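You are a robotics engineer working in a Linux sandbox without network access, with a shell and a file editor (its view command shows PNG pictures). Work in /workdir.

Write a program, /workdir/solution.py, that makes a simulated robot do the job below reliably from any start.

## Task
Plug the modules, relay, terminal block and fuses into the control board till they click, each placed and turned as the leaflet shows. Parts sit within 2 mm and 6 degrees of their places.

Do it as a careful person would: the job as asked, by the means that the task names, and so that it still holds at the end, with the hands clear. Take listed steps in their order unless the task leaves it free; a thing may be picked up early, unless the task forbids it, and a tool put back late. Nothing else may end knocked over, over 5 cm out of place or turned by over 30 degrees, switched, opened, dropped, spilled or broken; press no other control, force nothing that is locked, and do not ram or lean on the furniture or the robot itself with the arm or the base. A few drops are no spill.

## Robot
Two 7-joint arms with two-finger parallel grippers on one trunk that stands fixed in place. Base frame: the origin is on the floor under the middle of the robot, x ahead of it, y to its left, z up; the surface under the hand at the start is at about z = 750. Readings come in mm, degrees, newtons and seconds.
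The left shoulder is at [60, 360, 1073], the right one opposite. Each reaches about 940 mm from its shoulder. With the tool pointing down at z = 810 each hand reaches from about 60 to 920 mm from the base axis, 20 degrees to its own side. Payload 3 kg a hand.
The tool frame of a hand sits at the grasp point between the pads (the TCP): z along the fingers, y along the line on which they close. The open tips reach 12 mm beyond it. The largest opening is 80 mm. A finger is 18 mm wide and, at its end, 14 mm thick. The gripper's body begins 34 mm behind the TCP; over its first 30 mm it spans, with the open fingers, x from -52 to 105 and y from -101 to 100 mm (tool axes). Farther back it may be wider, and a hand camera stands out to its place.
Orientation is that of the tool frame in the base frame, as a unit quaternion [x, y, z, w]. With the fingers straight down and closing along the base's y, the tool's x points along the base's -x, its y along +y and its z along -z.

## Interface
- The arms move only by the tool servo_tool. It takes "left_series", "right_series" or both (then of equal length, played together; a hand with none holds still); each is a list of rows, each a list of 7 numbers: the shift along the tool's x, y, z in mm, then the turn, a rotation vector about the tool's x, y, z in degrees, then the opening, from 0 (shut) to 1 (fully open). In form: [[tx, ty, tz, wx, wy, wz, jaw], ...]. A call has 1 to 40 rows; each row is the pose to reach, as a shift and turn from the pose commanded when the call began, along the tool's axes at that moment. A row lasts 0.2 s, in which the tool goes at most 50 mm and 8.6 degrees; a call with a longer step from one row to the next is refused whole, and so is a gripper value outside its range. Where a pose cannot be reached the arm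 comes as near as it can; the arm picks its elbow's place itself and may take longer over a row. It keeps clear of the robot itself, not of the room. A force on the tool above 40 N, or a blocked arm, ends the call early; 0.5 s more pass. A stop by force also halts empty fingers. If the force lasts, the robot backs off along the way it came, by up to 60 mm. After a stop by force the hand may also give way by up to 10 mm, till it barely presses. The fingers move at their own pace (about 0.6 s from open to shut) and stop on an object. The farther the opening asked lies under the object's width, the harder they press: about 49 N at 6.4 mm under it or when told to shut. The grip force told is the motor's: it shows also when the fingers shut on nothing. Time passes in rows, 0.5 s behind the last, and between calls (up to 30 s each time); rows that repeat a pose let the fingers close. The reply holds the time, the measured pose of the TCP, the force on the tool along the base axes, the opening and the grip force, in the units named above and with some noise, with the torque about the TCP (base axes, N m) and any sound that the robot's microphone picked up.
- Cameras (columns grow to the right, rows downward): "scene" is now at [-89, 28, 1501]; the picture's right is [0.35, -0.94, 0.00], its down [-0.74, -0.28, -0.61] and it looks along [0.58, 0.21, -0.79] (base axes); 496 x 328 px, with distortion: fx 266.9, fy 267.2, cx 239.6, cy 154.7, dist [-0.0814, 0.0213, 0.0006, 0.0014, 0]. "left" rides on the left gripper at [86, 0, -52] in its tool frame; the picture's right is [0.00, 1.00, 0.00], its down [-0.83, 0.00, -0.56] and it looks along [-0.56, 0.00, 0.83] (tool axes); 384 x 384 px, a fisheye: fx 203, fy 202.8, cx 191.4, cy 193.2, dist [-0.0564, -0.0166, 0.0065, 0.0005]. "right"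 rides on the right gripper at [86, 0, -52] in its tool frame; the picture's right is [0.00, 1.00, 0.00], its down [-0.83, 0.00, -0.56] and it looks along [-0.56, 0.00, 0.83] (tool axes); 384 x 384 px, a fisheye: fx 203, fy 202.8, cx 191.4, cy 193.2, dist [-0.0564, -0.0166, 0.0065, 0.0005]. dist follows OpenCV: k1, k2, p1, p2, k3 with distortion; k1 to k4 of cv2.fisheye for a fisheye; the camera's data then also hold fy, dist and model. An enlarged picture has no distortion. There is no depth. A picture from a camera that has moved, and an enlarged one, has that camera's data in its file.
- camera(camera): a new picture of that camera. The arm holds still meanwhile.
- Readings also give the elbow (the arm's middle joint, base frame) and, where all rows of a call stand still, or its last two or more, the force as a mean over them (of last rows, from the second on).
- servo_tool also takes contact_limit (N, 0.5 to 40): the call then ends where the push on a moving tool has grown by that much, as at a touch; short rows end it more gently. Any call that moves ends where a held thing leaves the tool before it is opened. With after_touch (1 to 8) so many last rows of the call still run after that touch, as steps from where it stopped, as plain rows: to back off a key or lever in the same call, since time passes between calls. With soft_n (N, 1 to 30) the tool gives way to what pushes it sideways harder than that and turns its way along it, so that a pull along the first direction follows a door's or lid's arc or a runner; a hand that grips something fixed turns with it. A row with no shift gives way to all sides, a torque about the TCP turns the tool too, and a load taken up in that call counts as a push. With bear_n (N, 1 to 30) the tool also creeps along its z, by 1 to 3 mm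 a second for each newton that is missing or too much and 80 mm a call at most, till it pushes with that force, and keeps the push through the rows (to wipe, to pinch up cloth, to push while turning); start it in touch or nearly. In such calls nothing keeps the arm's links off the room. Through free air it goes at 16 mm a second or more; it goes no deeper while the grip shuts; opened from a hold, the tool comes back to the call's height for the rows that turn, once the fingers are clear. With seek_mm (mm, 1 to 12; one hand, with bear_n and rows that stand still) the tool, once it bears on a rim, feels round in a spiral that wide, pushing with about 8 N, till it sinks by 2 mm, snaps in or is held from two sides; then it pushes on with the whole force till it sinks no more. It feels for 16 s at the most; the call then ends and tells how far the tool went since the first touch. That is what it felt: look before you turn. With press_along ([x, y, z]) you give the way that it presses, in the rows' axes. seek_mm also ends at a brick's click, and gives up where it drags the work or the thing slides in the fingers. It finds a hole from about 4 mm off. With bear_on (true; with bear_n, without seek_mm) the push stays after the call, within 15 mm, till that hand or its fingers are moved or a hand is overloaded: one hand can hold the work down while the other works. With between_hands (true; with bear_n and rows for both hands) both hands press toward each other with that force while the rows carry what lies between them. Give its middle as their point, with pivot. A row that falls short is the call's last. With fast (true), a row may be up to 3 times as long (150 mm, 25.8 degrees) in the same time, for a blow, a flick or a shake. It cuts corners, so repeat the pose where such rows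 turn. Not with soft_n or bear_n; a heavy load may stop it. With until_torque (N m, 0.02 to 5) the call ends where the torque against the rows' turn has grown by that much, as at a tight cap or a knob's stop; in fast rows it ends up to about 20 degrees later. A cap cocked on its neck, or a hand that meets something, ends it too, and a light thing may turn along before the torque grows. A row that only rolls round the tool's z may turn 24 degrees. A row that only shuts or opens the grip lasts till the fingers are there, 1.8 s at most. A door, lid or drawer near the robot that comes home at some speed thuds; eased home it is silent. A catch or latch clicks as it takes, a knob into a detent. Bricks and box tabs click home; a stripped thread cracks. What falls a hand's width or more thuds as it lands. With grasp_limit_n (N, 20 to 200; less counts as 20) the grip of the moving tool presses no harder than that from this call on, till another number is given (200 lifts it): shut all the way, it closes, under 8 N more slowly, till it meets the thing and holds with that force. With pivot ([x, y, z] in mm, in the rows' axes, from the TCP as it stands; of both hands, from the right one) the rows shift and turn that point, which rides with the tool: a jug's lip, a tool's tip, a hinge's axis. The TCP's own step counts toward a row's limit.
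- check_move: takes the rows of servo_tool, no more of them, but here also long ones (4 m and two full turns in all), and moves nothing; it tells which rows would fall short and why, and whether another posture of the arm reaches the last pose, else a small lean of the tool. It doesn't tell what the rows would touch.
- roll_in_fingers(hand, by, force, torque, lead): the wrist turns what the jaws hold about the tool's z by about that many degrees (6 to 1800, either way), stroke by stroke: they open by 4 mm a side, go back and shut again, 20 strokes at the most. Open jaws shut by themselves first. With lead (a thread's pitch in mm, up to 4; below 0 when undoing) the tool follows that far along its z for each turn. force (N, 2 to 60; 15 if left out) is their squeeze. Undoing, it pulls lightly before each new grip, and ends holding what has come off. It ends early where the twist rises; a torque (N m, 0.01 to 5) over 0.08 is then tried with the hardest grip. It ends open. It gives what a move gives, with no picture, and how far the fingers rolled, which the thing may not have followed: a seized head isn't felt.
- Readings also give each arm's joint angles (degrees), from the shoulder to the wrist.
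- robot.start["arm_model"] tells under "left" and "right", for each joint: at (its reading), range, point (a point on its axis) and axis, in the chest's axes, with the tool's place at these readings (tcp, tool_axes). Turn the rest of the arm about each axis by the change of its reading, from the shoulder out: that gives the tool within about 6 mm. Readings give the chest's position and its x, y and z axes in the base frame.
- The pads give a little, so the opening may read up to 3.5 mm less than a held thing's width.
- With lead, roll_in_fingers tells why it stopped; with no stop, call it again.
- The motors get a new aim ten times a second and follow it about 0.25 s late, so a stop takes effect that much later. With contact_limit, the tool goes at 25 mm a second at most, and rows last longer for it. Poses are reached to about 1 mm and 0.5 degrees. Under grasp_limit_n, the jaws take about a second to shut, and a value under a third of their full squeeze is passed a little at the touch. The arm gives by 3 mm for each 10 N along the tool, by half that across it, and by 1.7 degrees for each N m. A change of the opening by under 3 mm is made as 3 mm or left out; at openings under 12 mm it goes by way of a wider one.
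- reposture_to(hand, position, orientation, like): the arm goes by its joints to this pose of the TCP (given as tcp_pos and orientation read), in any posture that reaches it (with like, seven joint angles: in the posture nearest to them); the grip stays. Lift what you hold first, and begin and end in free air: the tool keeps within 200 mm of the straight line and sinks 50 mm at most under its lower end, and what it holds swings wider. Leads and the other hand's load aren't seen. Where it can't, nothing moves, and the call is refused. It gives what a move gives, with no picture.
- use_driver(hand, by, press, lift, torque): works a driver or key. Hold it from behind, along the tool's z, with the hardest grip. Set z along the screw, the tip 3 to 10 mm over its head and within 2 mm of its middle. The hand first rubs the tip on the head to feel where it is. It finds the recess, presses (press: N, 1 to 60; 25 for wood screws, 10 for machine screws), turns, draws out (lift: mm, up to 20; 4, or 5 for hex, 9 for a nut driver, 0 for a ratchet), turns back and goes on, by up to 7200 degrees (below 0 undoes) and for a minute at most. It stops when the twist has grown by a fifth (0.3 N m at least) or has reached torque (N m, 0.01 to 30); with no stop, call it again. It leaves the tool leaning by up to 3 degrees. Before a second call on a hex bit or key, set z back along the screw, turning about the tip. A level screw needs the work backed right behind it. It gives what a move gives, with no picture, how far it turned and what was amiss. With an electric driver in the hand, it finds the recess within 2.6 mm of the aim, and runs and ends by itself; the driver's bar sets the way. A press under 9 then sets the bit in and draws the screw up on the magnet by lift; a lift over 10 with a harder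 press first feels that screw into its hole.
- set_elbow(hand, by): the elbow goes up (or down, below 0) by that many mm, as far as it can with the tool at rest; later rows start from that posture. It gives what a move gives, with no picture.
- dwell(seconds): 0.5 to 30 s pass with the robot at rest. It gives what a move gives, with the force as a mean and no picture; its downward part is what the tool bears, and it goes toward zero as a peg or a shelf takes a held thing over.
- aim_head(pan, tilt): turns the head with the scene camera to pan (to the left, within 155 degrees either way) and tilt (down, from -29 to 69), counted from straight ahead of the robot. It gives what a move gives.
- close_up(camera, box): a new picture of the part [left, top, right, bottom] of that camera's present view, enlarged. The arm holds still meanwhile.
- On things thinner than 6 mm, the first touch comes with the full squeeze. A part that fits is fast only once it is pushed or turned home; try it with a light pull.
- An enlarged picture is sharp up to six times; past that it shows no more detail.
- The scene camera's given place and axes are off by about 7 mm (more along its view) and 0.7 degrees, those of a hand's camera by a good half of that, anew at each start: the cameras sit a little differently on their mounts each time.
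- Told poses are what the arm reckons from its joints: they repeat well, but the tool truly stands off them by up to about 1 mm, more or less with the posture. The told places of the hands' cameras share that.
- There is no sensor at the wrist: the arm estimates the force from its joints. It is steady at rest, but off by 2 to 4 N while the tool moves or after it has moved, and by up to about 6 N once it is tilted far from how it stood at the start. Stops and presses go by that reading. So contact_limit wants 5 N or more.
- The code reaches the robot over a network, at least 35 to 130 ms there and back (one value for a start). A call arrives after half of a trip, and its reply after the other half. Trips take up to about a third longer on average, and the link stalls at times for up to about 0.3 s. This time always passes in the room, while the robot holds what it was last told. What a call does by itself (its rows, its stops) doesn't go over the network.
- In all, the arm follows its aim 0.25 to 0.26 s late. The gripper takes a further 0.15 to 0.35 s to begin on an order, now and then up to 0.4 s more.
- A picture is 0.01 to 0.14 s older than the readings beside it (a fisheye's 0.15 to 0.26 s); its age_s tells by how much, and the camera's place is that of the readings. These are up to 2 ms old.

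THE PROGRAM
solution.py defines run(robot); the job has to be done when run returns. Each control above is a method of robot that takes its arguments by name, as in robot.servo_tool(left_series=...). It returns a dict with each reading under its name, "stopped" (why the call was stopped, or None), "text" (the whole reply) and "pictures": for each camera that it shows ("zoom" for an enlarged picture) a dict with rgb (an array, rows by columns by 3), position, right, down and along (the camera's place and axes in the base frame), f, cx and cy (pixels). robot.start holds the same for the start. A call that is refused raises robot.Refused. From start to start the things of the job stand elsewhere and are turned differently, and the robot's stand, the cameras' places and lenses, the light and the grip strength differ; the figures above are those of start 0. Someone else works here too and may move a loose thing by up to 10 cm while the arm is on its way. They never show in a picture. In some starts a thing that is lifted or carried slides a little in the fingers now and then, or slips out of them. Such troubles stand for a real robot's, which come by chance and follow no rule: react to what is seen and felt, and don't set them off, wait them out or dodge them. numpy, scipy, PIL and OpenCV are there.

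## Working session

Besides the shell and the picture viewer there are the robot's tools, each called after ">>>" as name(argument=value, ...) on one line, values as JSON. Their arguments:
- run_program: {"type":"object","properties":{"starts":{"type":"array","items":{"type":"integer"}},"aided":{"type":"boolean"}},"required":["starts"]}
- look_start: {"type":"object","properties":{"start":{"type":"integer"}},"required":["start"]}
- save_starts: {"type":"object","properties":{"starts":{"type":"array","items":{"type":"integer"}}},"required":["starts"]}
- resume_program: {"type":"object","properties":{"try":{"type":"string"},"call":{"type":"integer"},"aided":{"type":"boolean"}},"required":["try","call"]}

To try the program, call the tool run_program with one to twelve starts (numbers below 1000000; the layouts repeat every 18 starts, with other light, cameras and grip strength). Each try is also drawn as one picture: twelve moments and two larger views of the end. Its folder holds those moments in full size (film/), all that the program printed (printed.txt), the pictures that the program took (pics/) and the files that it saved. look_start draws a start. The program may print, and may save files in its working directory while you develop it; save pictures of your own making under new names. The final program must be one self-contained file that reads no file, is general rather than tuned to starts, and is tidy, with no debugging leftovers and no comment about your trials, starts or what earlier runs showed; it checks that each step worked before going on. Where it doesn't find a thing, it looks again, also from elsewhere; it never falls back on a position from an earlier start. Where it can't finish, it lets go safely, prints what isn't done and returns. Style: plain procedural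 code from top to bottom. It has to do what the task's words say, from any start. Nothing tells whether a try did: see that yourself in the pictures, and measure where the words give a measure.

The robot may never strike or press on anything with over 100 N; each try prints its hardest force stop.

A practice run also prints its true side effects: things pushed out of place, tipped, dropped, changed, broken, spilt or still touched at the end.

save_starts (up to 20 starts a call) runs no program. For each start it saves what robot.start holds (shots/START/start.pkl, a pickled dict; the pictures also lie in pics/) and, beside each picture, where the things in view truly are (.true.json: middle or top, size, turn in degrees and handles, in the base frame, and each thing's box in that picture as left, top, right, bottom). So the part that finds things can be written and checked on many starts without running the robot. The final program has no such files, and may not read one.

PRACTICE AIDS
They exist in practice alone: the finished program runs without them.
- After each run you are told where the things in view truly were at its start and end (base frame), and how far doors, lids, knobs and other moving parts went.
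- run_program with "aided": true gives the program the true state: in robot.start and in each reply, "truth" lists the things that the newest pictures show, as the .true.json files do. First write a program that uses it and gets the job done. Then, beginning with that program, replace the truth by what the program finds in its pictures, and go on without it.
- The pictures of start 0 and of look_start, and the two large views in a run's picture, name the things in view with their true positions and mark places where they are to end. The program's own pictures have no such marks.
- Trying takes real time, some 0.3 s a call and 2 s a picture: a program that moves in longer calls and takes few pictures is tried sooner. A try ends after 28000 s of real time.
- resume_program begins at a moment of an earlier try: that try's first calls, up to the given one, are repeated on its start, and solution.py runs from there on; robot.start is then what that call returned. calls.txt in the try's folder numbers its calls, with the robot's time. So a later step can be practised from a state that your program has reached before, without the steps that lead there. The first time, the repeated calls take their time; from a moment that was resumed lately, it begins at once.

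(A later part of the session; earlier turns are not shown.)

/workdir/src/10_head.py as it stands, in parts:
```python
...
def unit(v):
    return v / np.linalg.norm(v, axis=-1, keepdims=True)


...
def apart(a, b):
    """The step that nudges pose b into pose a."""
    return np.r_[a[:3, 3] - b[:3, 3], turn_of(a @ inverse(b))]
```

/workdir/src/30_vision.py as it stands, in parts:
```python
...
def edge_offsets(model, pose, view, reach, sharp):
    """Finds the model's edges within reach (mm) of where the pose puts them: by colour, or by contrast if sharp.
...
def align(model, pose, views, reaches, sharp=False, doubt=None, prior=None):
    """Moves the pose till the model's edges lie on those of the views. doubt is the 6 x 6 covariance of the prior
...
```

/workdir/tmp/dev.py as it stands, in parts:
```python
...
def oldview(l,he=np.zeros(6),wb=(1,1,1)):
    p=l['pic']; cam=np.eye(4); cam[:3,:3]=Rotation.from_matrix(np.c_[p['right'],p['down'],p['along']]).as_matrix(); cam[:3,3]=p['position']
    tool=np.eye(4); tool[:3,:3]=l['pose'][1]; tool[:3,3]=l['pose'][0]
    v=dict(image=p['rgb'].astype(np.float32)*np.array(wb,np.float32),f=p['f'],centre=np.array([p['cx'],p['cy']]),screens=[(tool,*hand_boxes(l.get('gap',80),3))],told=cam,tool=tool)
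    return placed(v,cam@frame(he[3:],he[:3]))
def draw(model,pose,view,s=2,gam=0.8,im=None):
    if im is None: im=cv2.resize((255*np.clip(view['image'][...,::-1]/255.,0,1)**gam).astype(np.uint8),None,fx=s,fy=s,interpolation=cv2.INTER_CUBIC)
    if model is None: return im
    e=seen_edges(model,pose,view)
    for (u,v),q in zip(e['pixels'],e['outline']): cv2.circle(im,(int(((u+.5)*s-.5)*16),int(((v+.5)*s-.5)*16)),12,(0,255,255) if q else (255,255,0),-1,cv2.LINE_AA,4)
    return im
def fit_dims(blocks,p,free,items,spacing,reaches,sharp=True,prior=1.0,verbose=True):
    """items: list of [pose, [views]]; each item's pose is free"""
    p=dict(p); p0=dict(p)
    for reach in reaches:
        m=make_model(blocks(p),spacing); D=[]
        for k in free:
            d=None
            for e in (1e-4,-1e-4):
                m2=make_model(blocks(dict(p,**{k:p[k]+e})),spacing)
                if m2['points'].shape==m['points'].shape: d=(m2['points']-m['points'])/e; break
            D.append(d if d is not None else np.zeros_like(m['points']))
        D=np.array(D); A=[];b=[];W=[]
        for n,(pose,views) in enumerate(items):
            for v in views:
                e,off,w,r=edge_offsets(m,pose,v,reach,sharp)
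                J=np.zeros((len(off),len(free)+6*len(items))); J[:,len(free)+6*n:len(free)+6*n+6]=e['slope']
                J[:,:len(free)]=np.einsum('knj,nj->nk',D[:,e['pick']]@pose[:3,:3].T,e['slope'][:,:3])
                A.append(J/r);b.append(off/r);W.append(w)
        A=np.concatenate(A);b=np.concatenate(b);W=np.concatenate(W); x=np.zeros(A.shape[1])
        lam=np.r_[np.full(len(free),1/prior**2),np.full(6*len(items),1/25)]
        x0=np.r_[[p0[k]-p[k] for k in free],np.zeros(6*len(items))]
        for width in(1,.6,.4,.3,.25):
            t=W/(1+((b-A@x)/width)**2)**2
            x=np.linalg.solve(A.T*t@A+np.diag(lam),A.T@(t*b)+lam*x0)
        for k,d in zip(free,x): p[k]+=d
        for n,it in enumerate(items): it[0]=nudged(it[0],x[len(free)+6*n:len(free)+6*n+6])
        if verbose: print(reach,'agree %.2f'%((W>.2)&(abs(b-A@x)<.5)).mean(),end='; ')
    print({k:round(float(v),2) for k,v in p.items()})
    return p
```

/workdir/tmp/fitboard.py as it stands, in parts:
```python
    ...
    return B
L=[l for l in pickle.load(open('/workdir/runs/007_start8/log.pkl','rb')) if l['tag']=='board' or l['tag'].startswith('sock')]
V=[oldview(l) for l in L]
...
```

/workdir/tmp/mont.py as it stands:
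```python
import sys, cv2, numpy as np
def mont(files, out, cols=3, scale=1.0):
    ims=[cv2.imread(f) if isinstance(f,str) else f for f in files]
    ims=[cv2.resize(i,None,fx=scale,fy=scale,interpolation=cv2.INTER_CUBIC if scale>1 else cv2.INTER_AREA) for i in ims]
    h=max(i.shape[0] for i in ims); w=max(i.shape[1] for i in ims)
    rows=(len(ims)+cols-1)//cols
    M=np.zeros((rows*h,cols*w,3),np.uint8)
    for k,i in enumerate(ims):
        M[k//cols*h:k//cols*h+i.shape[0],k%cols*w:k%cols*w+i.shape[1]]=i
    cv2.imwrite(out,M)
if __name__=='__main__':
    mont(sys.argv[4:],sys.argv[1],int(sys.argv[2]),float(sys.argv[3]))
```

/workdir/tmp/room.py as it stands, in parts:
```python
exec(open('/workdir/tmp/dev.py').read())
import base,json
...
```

View /workdir/tmp/a.png

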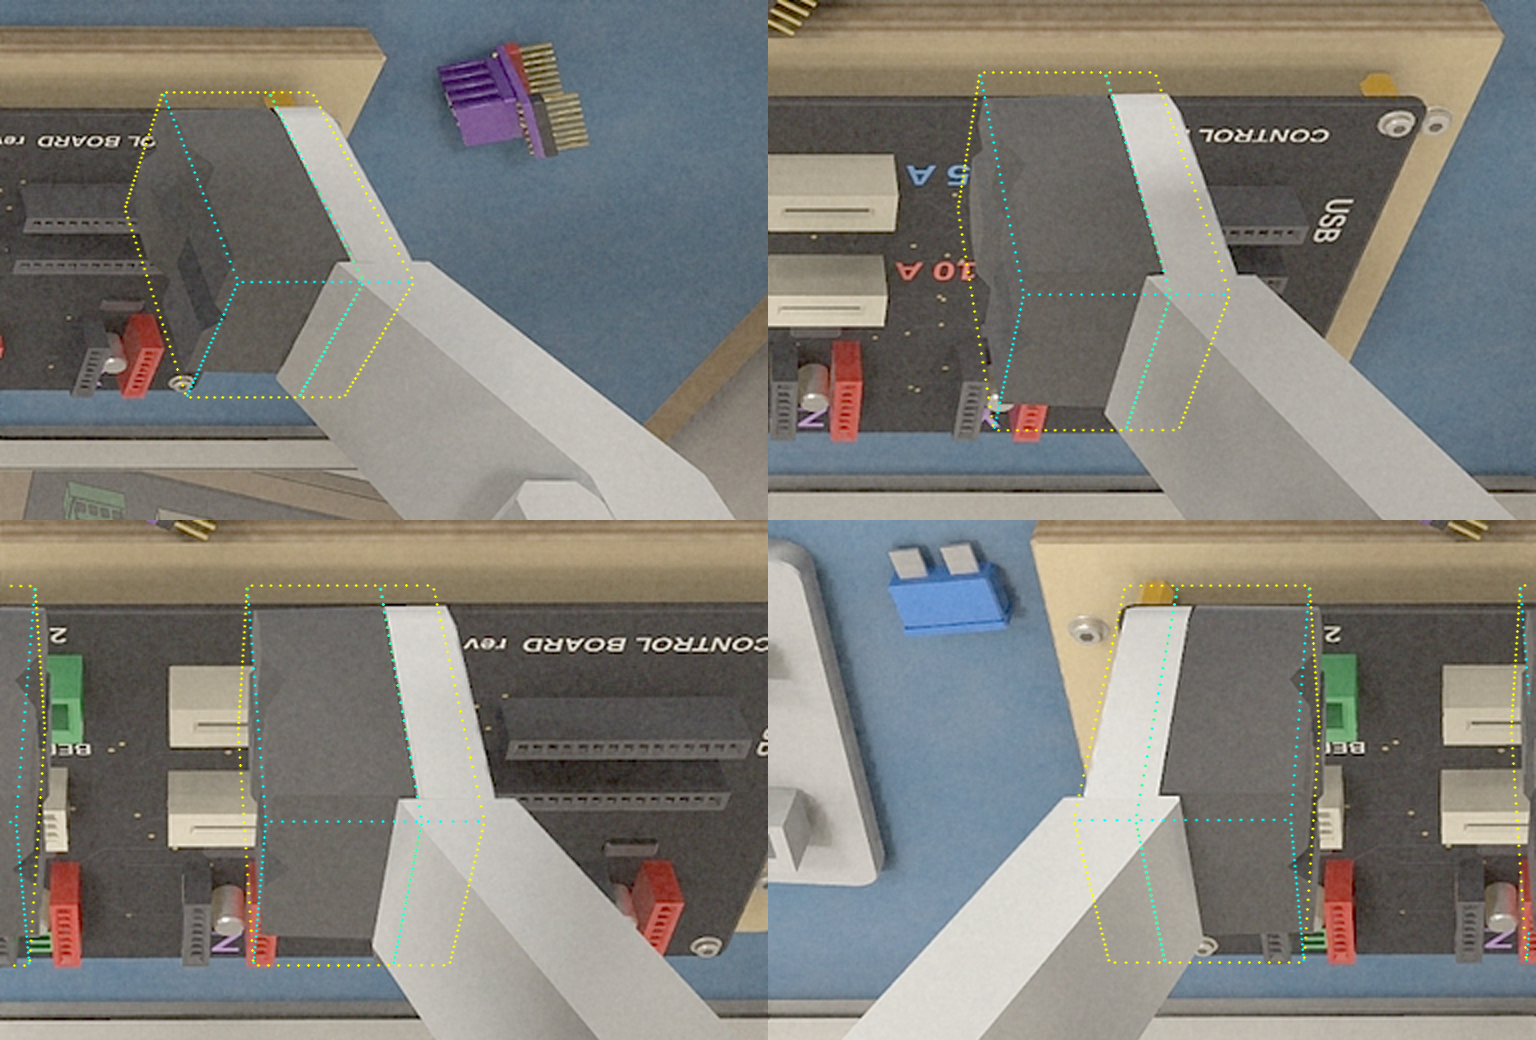

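```bash
cd /workdir; cat > tmp/fing.py <<'E'
exec(open('/workdir/tmp/dev.py').read())
L=[l for l in pickle.load(open('/workdir/runs/007_start8/log.pkl','rb')) if l['tag']=='finger']
he=np.array([-0.4,-1.22,-7.62,-0.28,-0.02,0.02])
def fm(p,gap):
    xa,xb,z0=p['xa'],p['xb'],p['z0']
    lines=[((xa,p['pt'],z0+1),(xa,p['pt'],7),(0,-1,0)),((xa,p['ft'],z0+1),(xa,p['ft'],7),(0,1,0)),
      ((xa-1,p['yi'],z0),(xb+1,p['yi'],z0),(0,-1,0)),((xb,p['yi']+p['sl'],z0-1),(xb,p['yi']+12*p['sl'],z0-12),(0,-1,-1)),
      ((xa,p['yo']+p['so'],z0-1),(xa,p['yo']+13*p['so'],z0-13),(0,1,1)),((xa,p['yi']+p['sl'],z0-1),(xa,p['yi']+12*p['sl'],z0-12),(0,-1,-1)),
      ((8,10.5,p['zt']),(8,12.5,p['zt']),(0,0,1)),((xb,2,z0),(xb,7.5,z0),(0,0,-1)),((xa,1.5,z0),(xa,7.5,z0),(0,0,-1)),((8,2,p['zt']),(8,9,p['zt']),(0,0,1))]
    P=[];R=[];F=[]
    for s in(-1,1):
        for a,b,o in lines:
            a,b=[(np.array(q)+[0,gap/2,0])*[1,s,1] for q in(a,b)]; o=unit(np.array(o,float))*[1,s,1]
            for t in np.linspace(0,1,14): P.append(a+(b-a)*t);R.append(unit(b-a));F.append((unit(np.array([86,0,-52.])-a),o*.5-unit(np.array([86,0,-52.])-a)))
    return dict(points=np.array(P),runs=np.array(R),faces=np.array(F),owner=np.zeros(len(P),int),low=np.zeros((1,3)),high=np.zeros((1,3)),stuff=np.array([STUFF['steel']]))
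p=dict(pt=10,ft=13.8,z0=-5,xa=9,xb=-9,yi=8.5,yo=16,sl=.7,so=.7,zt=11)
V=[]
for l in L:
    v=oldview(l,he); v['screens']=[]; v['gap']=round(l['gap']); V.append(v)
free=list(p)
for reach in (1.5,1,.7,.5,.3,.3,.2):
    A=[];b=[];W=[]
    for v in V:
        m=fm(p,v['gap']); D=np.array([(fm(dict(p,**{k:p[k]+1e-4}),v['gap'])['points']-m['points'])/1e-4 for k in free])
        e,off,w,r=edge_offsets(m,v['tool'],v,reach,True)
        A.append(np.einsum('knj,nj->nk',D[:,e['pick']]@v['tool'][:3,:3].T,e['slope'][:,:3])/r);b.append(off/r);W.append(w)
    A=np.concatenate(A);b=np.concatenate(b);W=np.concatenate(W); x=np.zeros(len(free))
    for width in(1,.6,.4,.3):
        t=W/(1+((b-A@x)/width)**2)**2; x=np.linalg.solve(A.T*t@A+np.eye(len(x))*3,A.T@(t*b))
    for k,d in zip(free,x): p[k]+=d
    print({k:round(float(v),2) for k,v in p.items()})
for v in V:
    m=fm(p,v['gap']); pose,a,_=align(m,v['tool'],[v],(.5,.3,.2),True); print(apart(pose,v['tool']),a)
mont([draw(fm(p,V[i]['gap']),V[i]['tool'],V[i],gam=.55)[:600] for i in (0,5)],'/workdir/tmp/a.png',2)
E
python3 tmp/fing.py
```

```text
{'pt': 10.0, 'ft': 13.66, 'z0': -5.06, 'xa': 8.91, 'xb': -9.02, 'yi': 8.48, 'yo': 16.01, 'sl': 0.61, 'so': 0.65, 'zt': 10.88}
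{'pt': 10.01, 'ft': 13.61, 'z0': -5.09, 'xa': 8.93, 'xb': -9.02, 'yi': 8.76, 'yo': 16.06, 'sl': 0.54, 'so': 0.64, 'zt': 10.87}
{'pt': 10.01, 'ft': 13.6, 'z0': -5.1, 'xa': 8.93, 'xb': -8.99, 'yi': 8.89, 'yo': 16.08, 'sl': 0.49, 'so': 0.64, 'zt': 10.86}
{'pt': 10.02, 'ft': 13.61, 'z0': -5.11, 'xa': 8.91, 'xb': -8.98, 'yi': 8.89, 'yo': 16.12, 'sl': 0.47, 'so': 0.64, 'zt': 10.9}
{'pt': 10.02, 'ft': 13.62, 'z0': -5.12, 'xa': 8.89, 'xb': -8.96, 'yi': 8.89, 'yo': 16.15, 'sl': 0.47, 'so': 0.64, 'zt': 10.91}
{'pt': 10.03, 'ft': 13.63, 'z0': -5.12, 'xa': 8.88, 'xb': -8.95, 'yi': 8.89, 'yo': 16.15, 'sl': 0.47, 'so': 0.64, 'zt': 10.92}
{'pt': 10.03, 'ft': 13.63, 'z0': -5.12, 'xa': 8.88, 'xb': -8.97, 'yi': 8.88, 'yo': 16.17, 'sl': 0.48, 'so': 0.64, 'zt': 10.92}
[-1.33 -0.69  1.08 -0.4  -0.79 -0.29] 0.6214285714285714
[-2.82  0.2   1.41  1.7   1.99  3.31] 0.5214285714285715
[ 0.71  0.21 -0.23 -0.11 -0.11  0.06] 0.6571428571428571
[-0.02 -0.04  0.01  0.65  0.06  1.5 ] 0.5142857142857142
[ 0.16  0.05 -0.22  0.06 -0.08 -0.34] 0.7021276595744681
[ 0.48 -0.12 -0.41  0.14 -0.1   0.39] 0.5071428571428571
```

View /workdir/tmp/a.png

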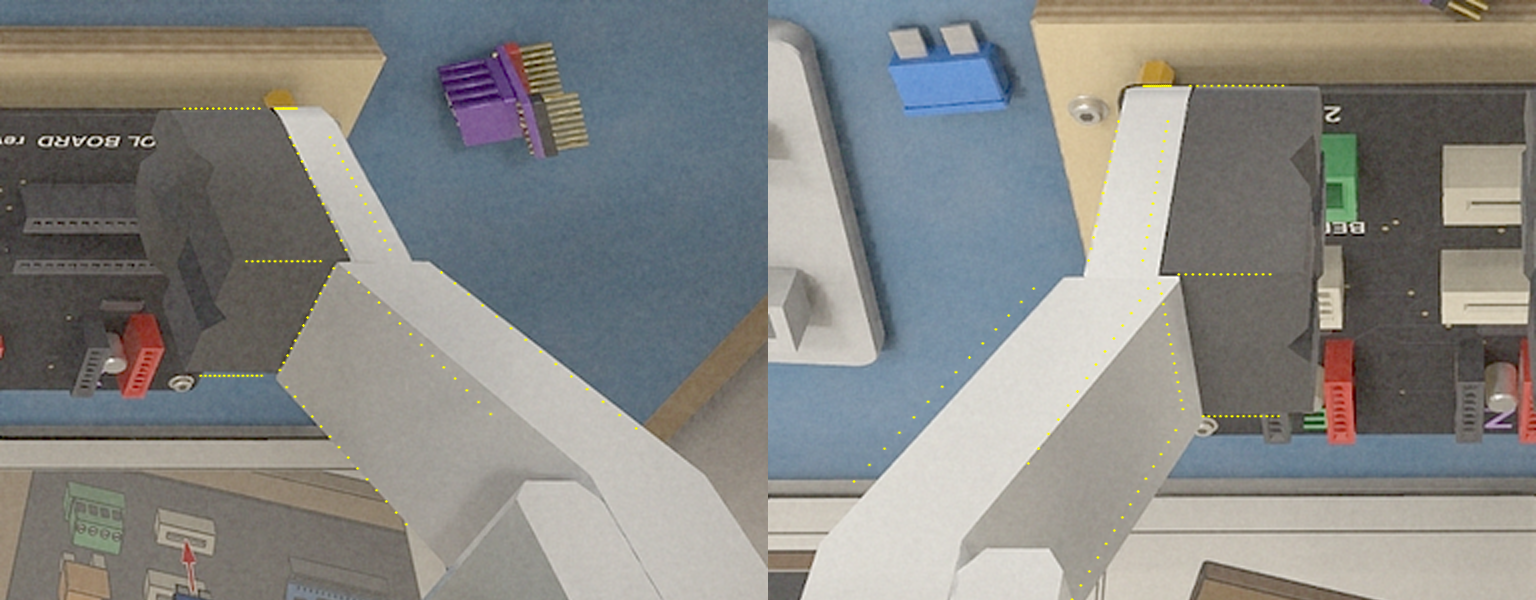

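```bash
cd /workdir; python3 - <<'E'
s=open('tmp/fing.py').read()
s=s.replace("*[1,s,1] for q in(a,b)]","*[1,s,1]+[0,p['dy'],0] for q in(a,b)]")
s=s.replace("(xb,p['yi']+12*p['sl'],z0-12)","(xb-p['tp'],p['yi']+12*p['sl'],z0-12)").replace("(xa,p['yo']+13*p['so'],z0-13)","(xa+p['tp'],p['yo']+13*p['so'],z0-13)").replace("(xa,p['yi']+12*p['sl'],z0-12)","(xa+p['tp'],p['yi']+12*p['sl'],z0-12)")
s=s.replace("p=dict(pt=10,ft=13.8,z0=-5,xa=9,xb=-9,yi=8.5,yo=16,sl=.7,so=.7,zt=11)","p=dict(pt=9.5,ft=14,z0=-5.1,xa=9,xb=-9,yi=8.3,yo=15.5,sl=.55,so=.6,zt=10.9,dy=.6,tp=.8)")
s=s.replace("for reach in (1.5,1,.7,.5,.3,.3,.2)","for reach in (1,1,.7,.5,.3,.3,.2)").replace("    print({k","print({k")
s=s.replace("for v in V:\n    m=fm(p,v['gap']); pose,a,_=align(m,v['tool'],[v]","for v,u in zip(V[::2],V[1::2]):\n    m=fm(p,v['gap']); pose,a,_=align(m,v['tool'],[v,u]")
open('tmp/fing.py','w').write(s)
E
python3 tmp/fing.py
```

```text
{'pt': 9.41, 'ft': 14.27, 'z0': -5.32, 'xa': 8.94, 'xb': -8.59, 'yi': 8.12, 'yo': 15.72, 'sl': 0.54, 'so': 0.56, 'zt': 10.93, 'dy': 0.65, 'tp': 1.41}
[-0.04 -0.   -0.09 -0.07  0.2  -0.07] 0.7678571428571429
[0.18 0.01 0.12 0.04 0.07 0.1 ] 0.7357142857142858
[-0.02  0.01  0.02  0.03  0.06  0.09] 0.7243816254416962
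```

View /workdir/tmp/a.png

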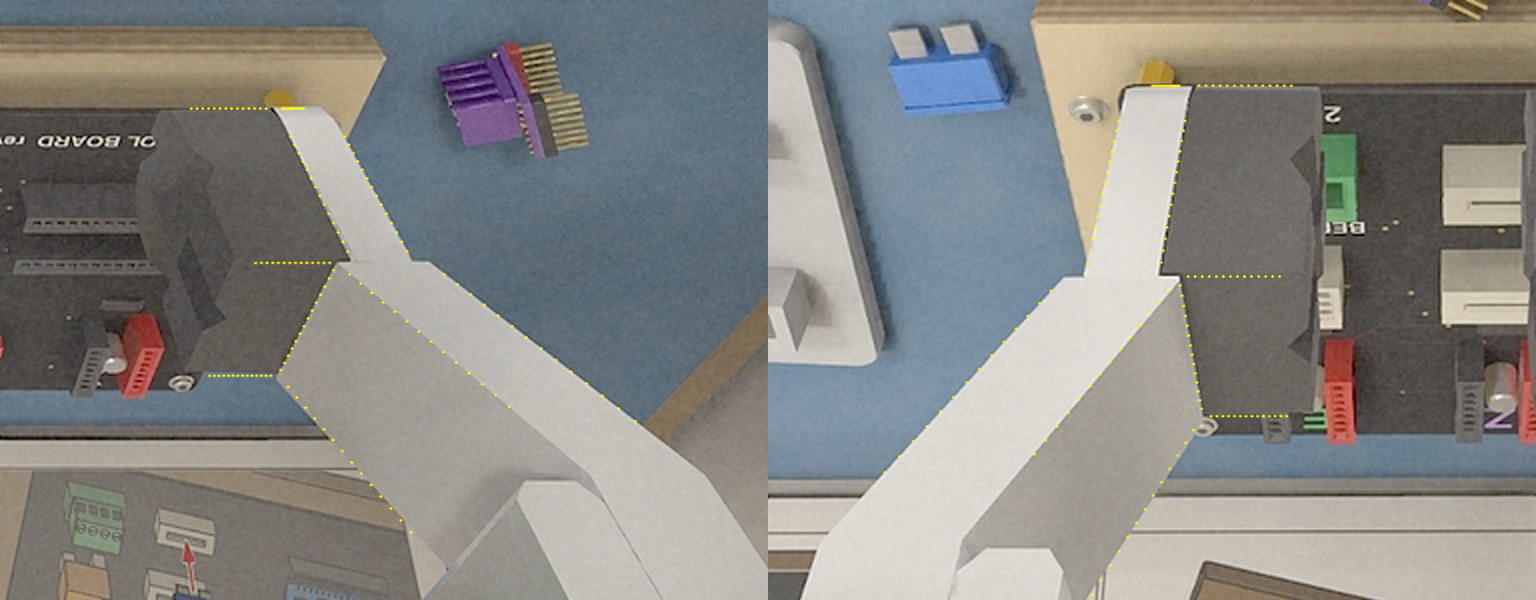

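```bash
cd /workdir && ls -la . src tmp runs && cat src/10_head.py src/20_models.py
```

```text
.:
total 40
drwxr-xr-x  8 agent agent 4096 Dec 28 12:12 .
drwxr-xr-x 22 root  root  4096 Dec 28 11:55 ..
drwxr-xr-x  2 agent agent 4096 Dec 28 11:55 pics
drwxr-xr-x  9 agent agent 4096 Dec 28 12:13 runs
drwxr-xr-x 20 agent agent 4096 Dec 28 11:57 shots
-rw-r--r--  1 agent agent 3859 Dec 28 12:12 solution.py
drwxr-xr-x  2 agent agent 4096 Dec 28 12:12 src
drwxr-xr-x  3 agent agent 4096 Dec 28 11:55 start0
drwxr-xr-x  2 agent agent 4096 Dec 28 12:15 tmp

runs:
total 36
drwxr-xr-x 9 agent agent 4096 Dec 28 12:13 .
drwxr-xr-x 8 agent agent 4096 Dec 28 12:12 ..
drwxr-xr-x 3 agent agent 4096 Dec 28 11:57 002_start1
drwxr-xr-x 4 agent agent 4096 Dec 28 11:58 003_start0
drwxr-xr-x 4 agent agent 4096 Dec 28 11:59 004_start0
drwxr-xr-x 4 agent agent 4096 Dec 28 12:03 005_start0
drwxr-xr-x 4 agent agent 4096 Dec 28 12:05 006_start12
drwxr-xr-x 4 agent agent 4096 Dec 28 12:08 007_start8
drwxr-xr-x 4 agent agent 4096 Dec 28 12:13 008_start8

src:
total 28
drwxr-xr-x 2 agent agent 4096 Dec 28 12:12 .
drwxr-xr-x 8 agent agent 4096 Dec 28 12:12 ..
-rw-r--r-- 1 agent agent 1091 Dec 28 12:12 10_head.py
-rw-r--r-- 1 agent agent 3452 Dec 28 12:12 20_models.py
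-rw-r--r-- 1 agent agent 8253 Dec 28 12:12 30_vision.py

tmp:
total 3708
drwxr-xr-x 2 agent agent    4096 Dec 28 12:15 .
drwxr-xr-x 8 agent agent    4096 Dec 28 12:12 ..
-rw-r--r-- 1 agent agent 1184597 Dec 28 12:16 a.png
-rw-r--r-- 1 agent agent 1384332 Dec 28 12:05 b.png
-rw-r--r-- 1 agent agent    3192 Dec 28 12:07 base.py
-rw-r--r-- 1 agent agent    1402 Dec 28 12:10 bp.pkl
-rw-r--r-- 1 agent agent 1164566 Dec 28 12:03 c.png
-rw-r--r-- 1 agent agent    1321 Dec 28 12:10 cols.py
-rw-r--r-- 1 agent agent    2910 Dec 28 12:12 dev.py
-rw-r--r-- 1 agent agent    2392 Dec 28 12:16 fing.py
-rw-r--r-- 1 agent agent    2602 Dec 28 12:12 fitboard.py
-rw-r--r-- 1 agent agent    4353 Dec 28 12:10 geo.py
-rw-r--r-- 1 agent agent     624 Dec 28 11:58 mont.py
-rw-r--r-- 1 agent agent    1141 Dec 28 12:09 ortho.py
-rw-r--r-- 1 agent agent    1063 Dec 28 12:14 room.py
-rw-r--r-- 1 agent agent     596 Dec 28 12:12 steps.py
import itertools

import cv2
import numpy as np
from scipy.optimize import least_squares
from scipy.spatial.transform import Rotation

EX, EY, EZ = np.eye(3)


def unit(v):
    return v / np.linalg.norm(v, axis=-1, keepdims=True)


def frame(turn=(0, 0, 0), shift=(0, 0, 0)):
    """A 4 x 4 pose from a rotation vector in degrees and a shift in mm."""
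    pose = np.eye(4)
    pose[:3, :3] = Rotation.from_rotvec(np.array(turn, float), degrees=True).as_matrix()
    pose[:3, 3] = shift
    return pose


def turn_of(pose):
    return Rotation.from_matrix(pose[:3, :3]).as_rotvec(degrees=True)


def inverse(pose):
    return np.linalg.inv(pose)


def carry(pose, points):
    return np.asarray(points, float) @ pose[:3, :3].T + pose[:3, 3]


def nudged(pose, step):
    """The pose shifted by step[:3] and turned about its own origin by step[3:], both in outer axes."""
    new = frame(step[3:]) @ pose
    new[:3, 3] = pose[:3, 3] + step[:3]
    return new


def apart(a, b):
    """The step that nudges pose b into pose a."""
    return np.r_[a[:3, 3] - b[:3, 3], turn_of(a @ inverse(b))]
# Red, green and blue of each stuff in a white-balanced picture, and how far its hue and its log brightness stray.
COLOURS = {
    'mat': (66, 90, 111, 0.030, 0.70), 'black': (48, 47, 48, 0.035, 0.45), 'steel': (175, 173, 168, 0.030, 0.40),
    'cream': (195, 183, 155, 0.030, 0.40), 'wood': (175, 148, 95, 0.035, 0.50), 'gold': (175, 140, 60, 0.060, 0.55),
    'red': (190, 45, 40, 0.075, 0.60), 'orange': (200, 115, 40, 0.060, 0.60), 'green': (45, 130, 58, 0.070, 0.65),
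    'purple': (100, 48, 145, 0.065, 0.70), 'blue': (42, 85, 175, 0.045, 0.55), 'navy': (48, 78, 145, 0.040, 0.55),
}
STUFF = {name: k for k, name in enumerate(COLOURS)}
COLOUR_TABLE = np.array(list(COLOURS.values()), np.float32)
BACKGROUND = STUFF['mat']


def make_model(blocks, spacing):
    """A model from blocks (stuff, middle, size, bevel), with points along the blocks' edges."""
    points, runs, faces, owner = [], [], [], []
    for n, (_, middle, size, bevel) in enumerate(blocks):
        half = np.array(size) / 2
        for k, si, sj in itertools.product(range(3), (-1, 1), (-1, 1)):
            run, a, b = np.eye(3)[k], si * np.eye(3)[k - 1], sj * np.eye(3)[k - 2]
            corner = middle + (a + b) * half
            lines = [(corner - b * bevel, a, unit(a + b)), (corner - a * bevel, b, unit(a + b))]
            count = int(2 * (half[k] - bevel) / spacing)
            for start, one, other in lines if bevel else [(corner, a, b)]:
                for t in (2 * np.arange(count) + 1 - count) / max(count, 1):
                    points.append(start + run * t * (half[k] - bevel))
                    runs.append(run)
                    faces.append((one, other))
                    owner.append(n)
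    middles, sizes = (np.array([block[k] for block in blocks], float) for k in (1, 2))
    return dict(points=np.array(points), runs=np.array(runs), faces=np.array(faces), owner=np.array(owner),
                low=middles - sizes / 2, high=middles + sizes / 2,
                stuff=np.array([STUFF[block[0]] for block in blocks]))


def hand_boxes(gap, margin=0.0):
    """The fingers, the gripper's body and its camera as boxes in the tool frame."""
    boxes = [((-21, -104, -100), (21, 104, -34)), ((-52, -16, -88), (-20, 16, -46))]
    for side in (-1, 1):
        for wide, inner, outer, back, front in ((9, 0, 14, -7, 12), (10, 8, 20, -15, -7), (11, 9, 28, -34, -15)):
            ys = sorted((side * (gap / 2 + inner), side * (gap / 2 + outer)))
            boxes.append(((-wide, ys[0], back), (wide, ys[1], front)))
    boxes = np.array(boxes, float)
    return boxes[:, 0] - margin, boxes[:, 1] + margin


def board_blocks():
    """The control board: x to its right, y to its back, z up from the middle of its top face."""
    sockets = [('black', (-46, -21 + y), (40.6, 5.25)) for y in (-7.62, 7.62)]
    for x in (-57, -19, 19, 57):
        sockets += [('red', (x - 6.35, 30), (5.25, 22.8)), ('black', (x + 6.35, 30), (5.25, 22.8))]
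    sockets += [('cream', (19, -6), (24.05, 10.05)), ('cream', (19, -36), (24.05, 10.05)),
                ('cream', (51.9, -6), (5.25, 12.65)), ('cream', (64.1, -6), (5.25, 7.55)),
                ('green', (58, -38), (24.45, 12.05))]
    return ([(stuff, (*middle, SOCKET_TOP / 2), (*size, SOCKET_TOP), 0) for stuff, middle, size in sockets]
            + [('black', (0, 0, -0.8), (170, 110, 1.6), 0), ('wood', (0, 0, -13.5), (200, 124, 9), 0)])


SOCKET_TOP = 8.45
BOARD = make_model(board_blocks(), 1.5)
```

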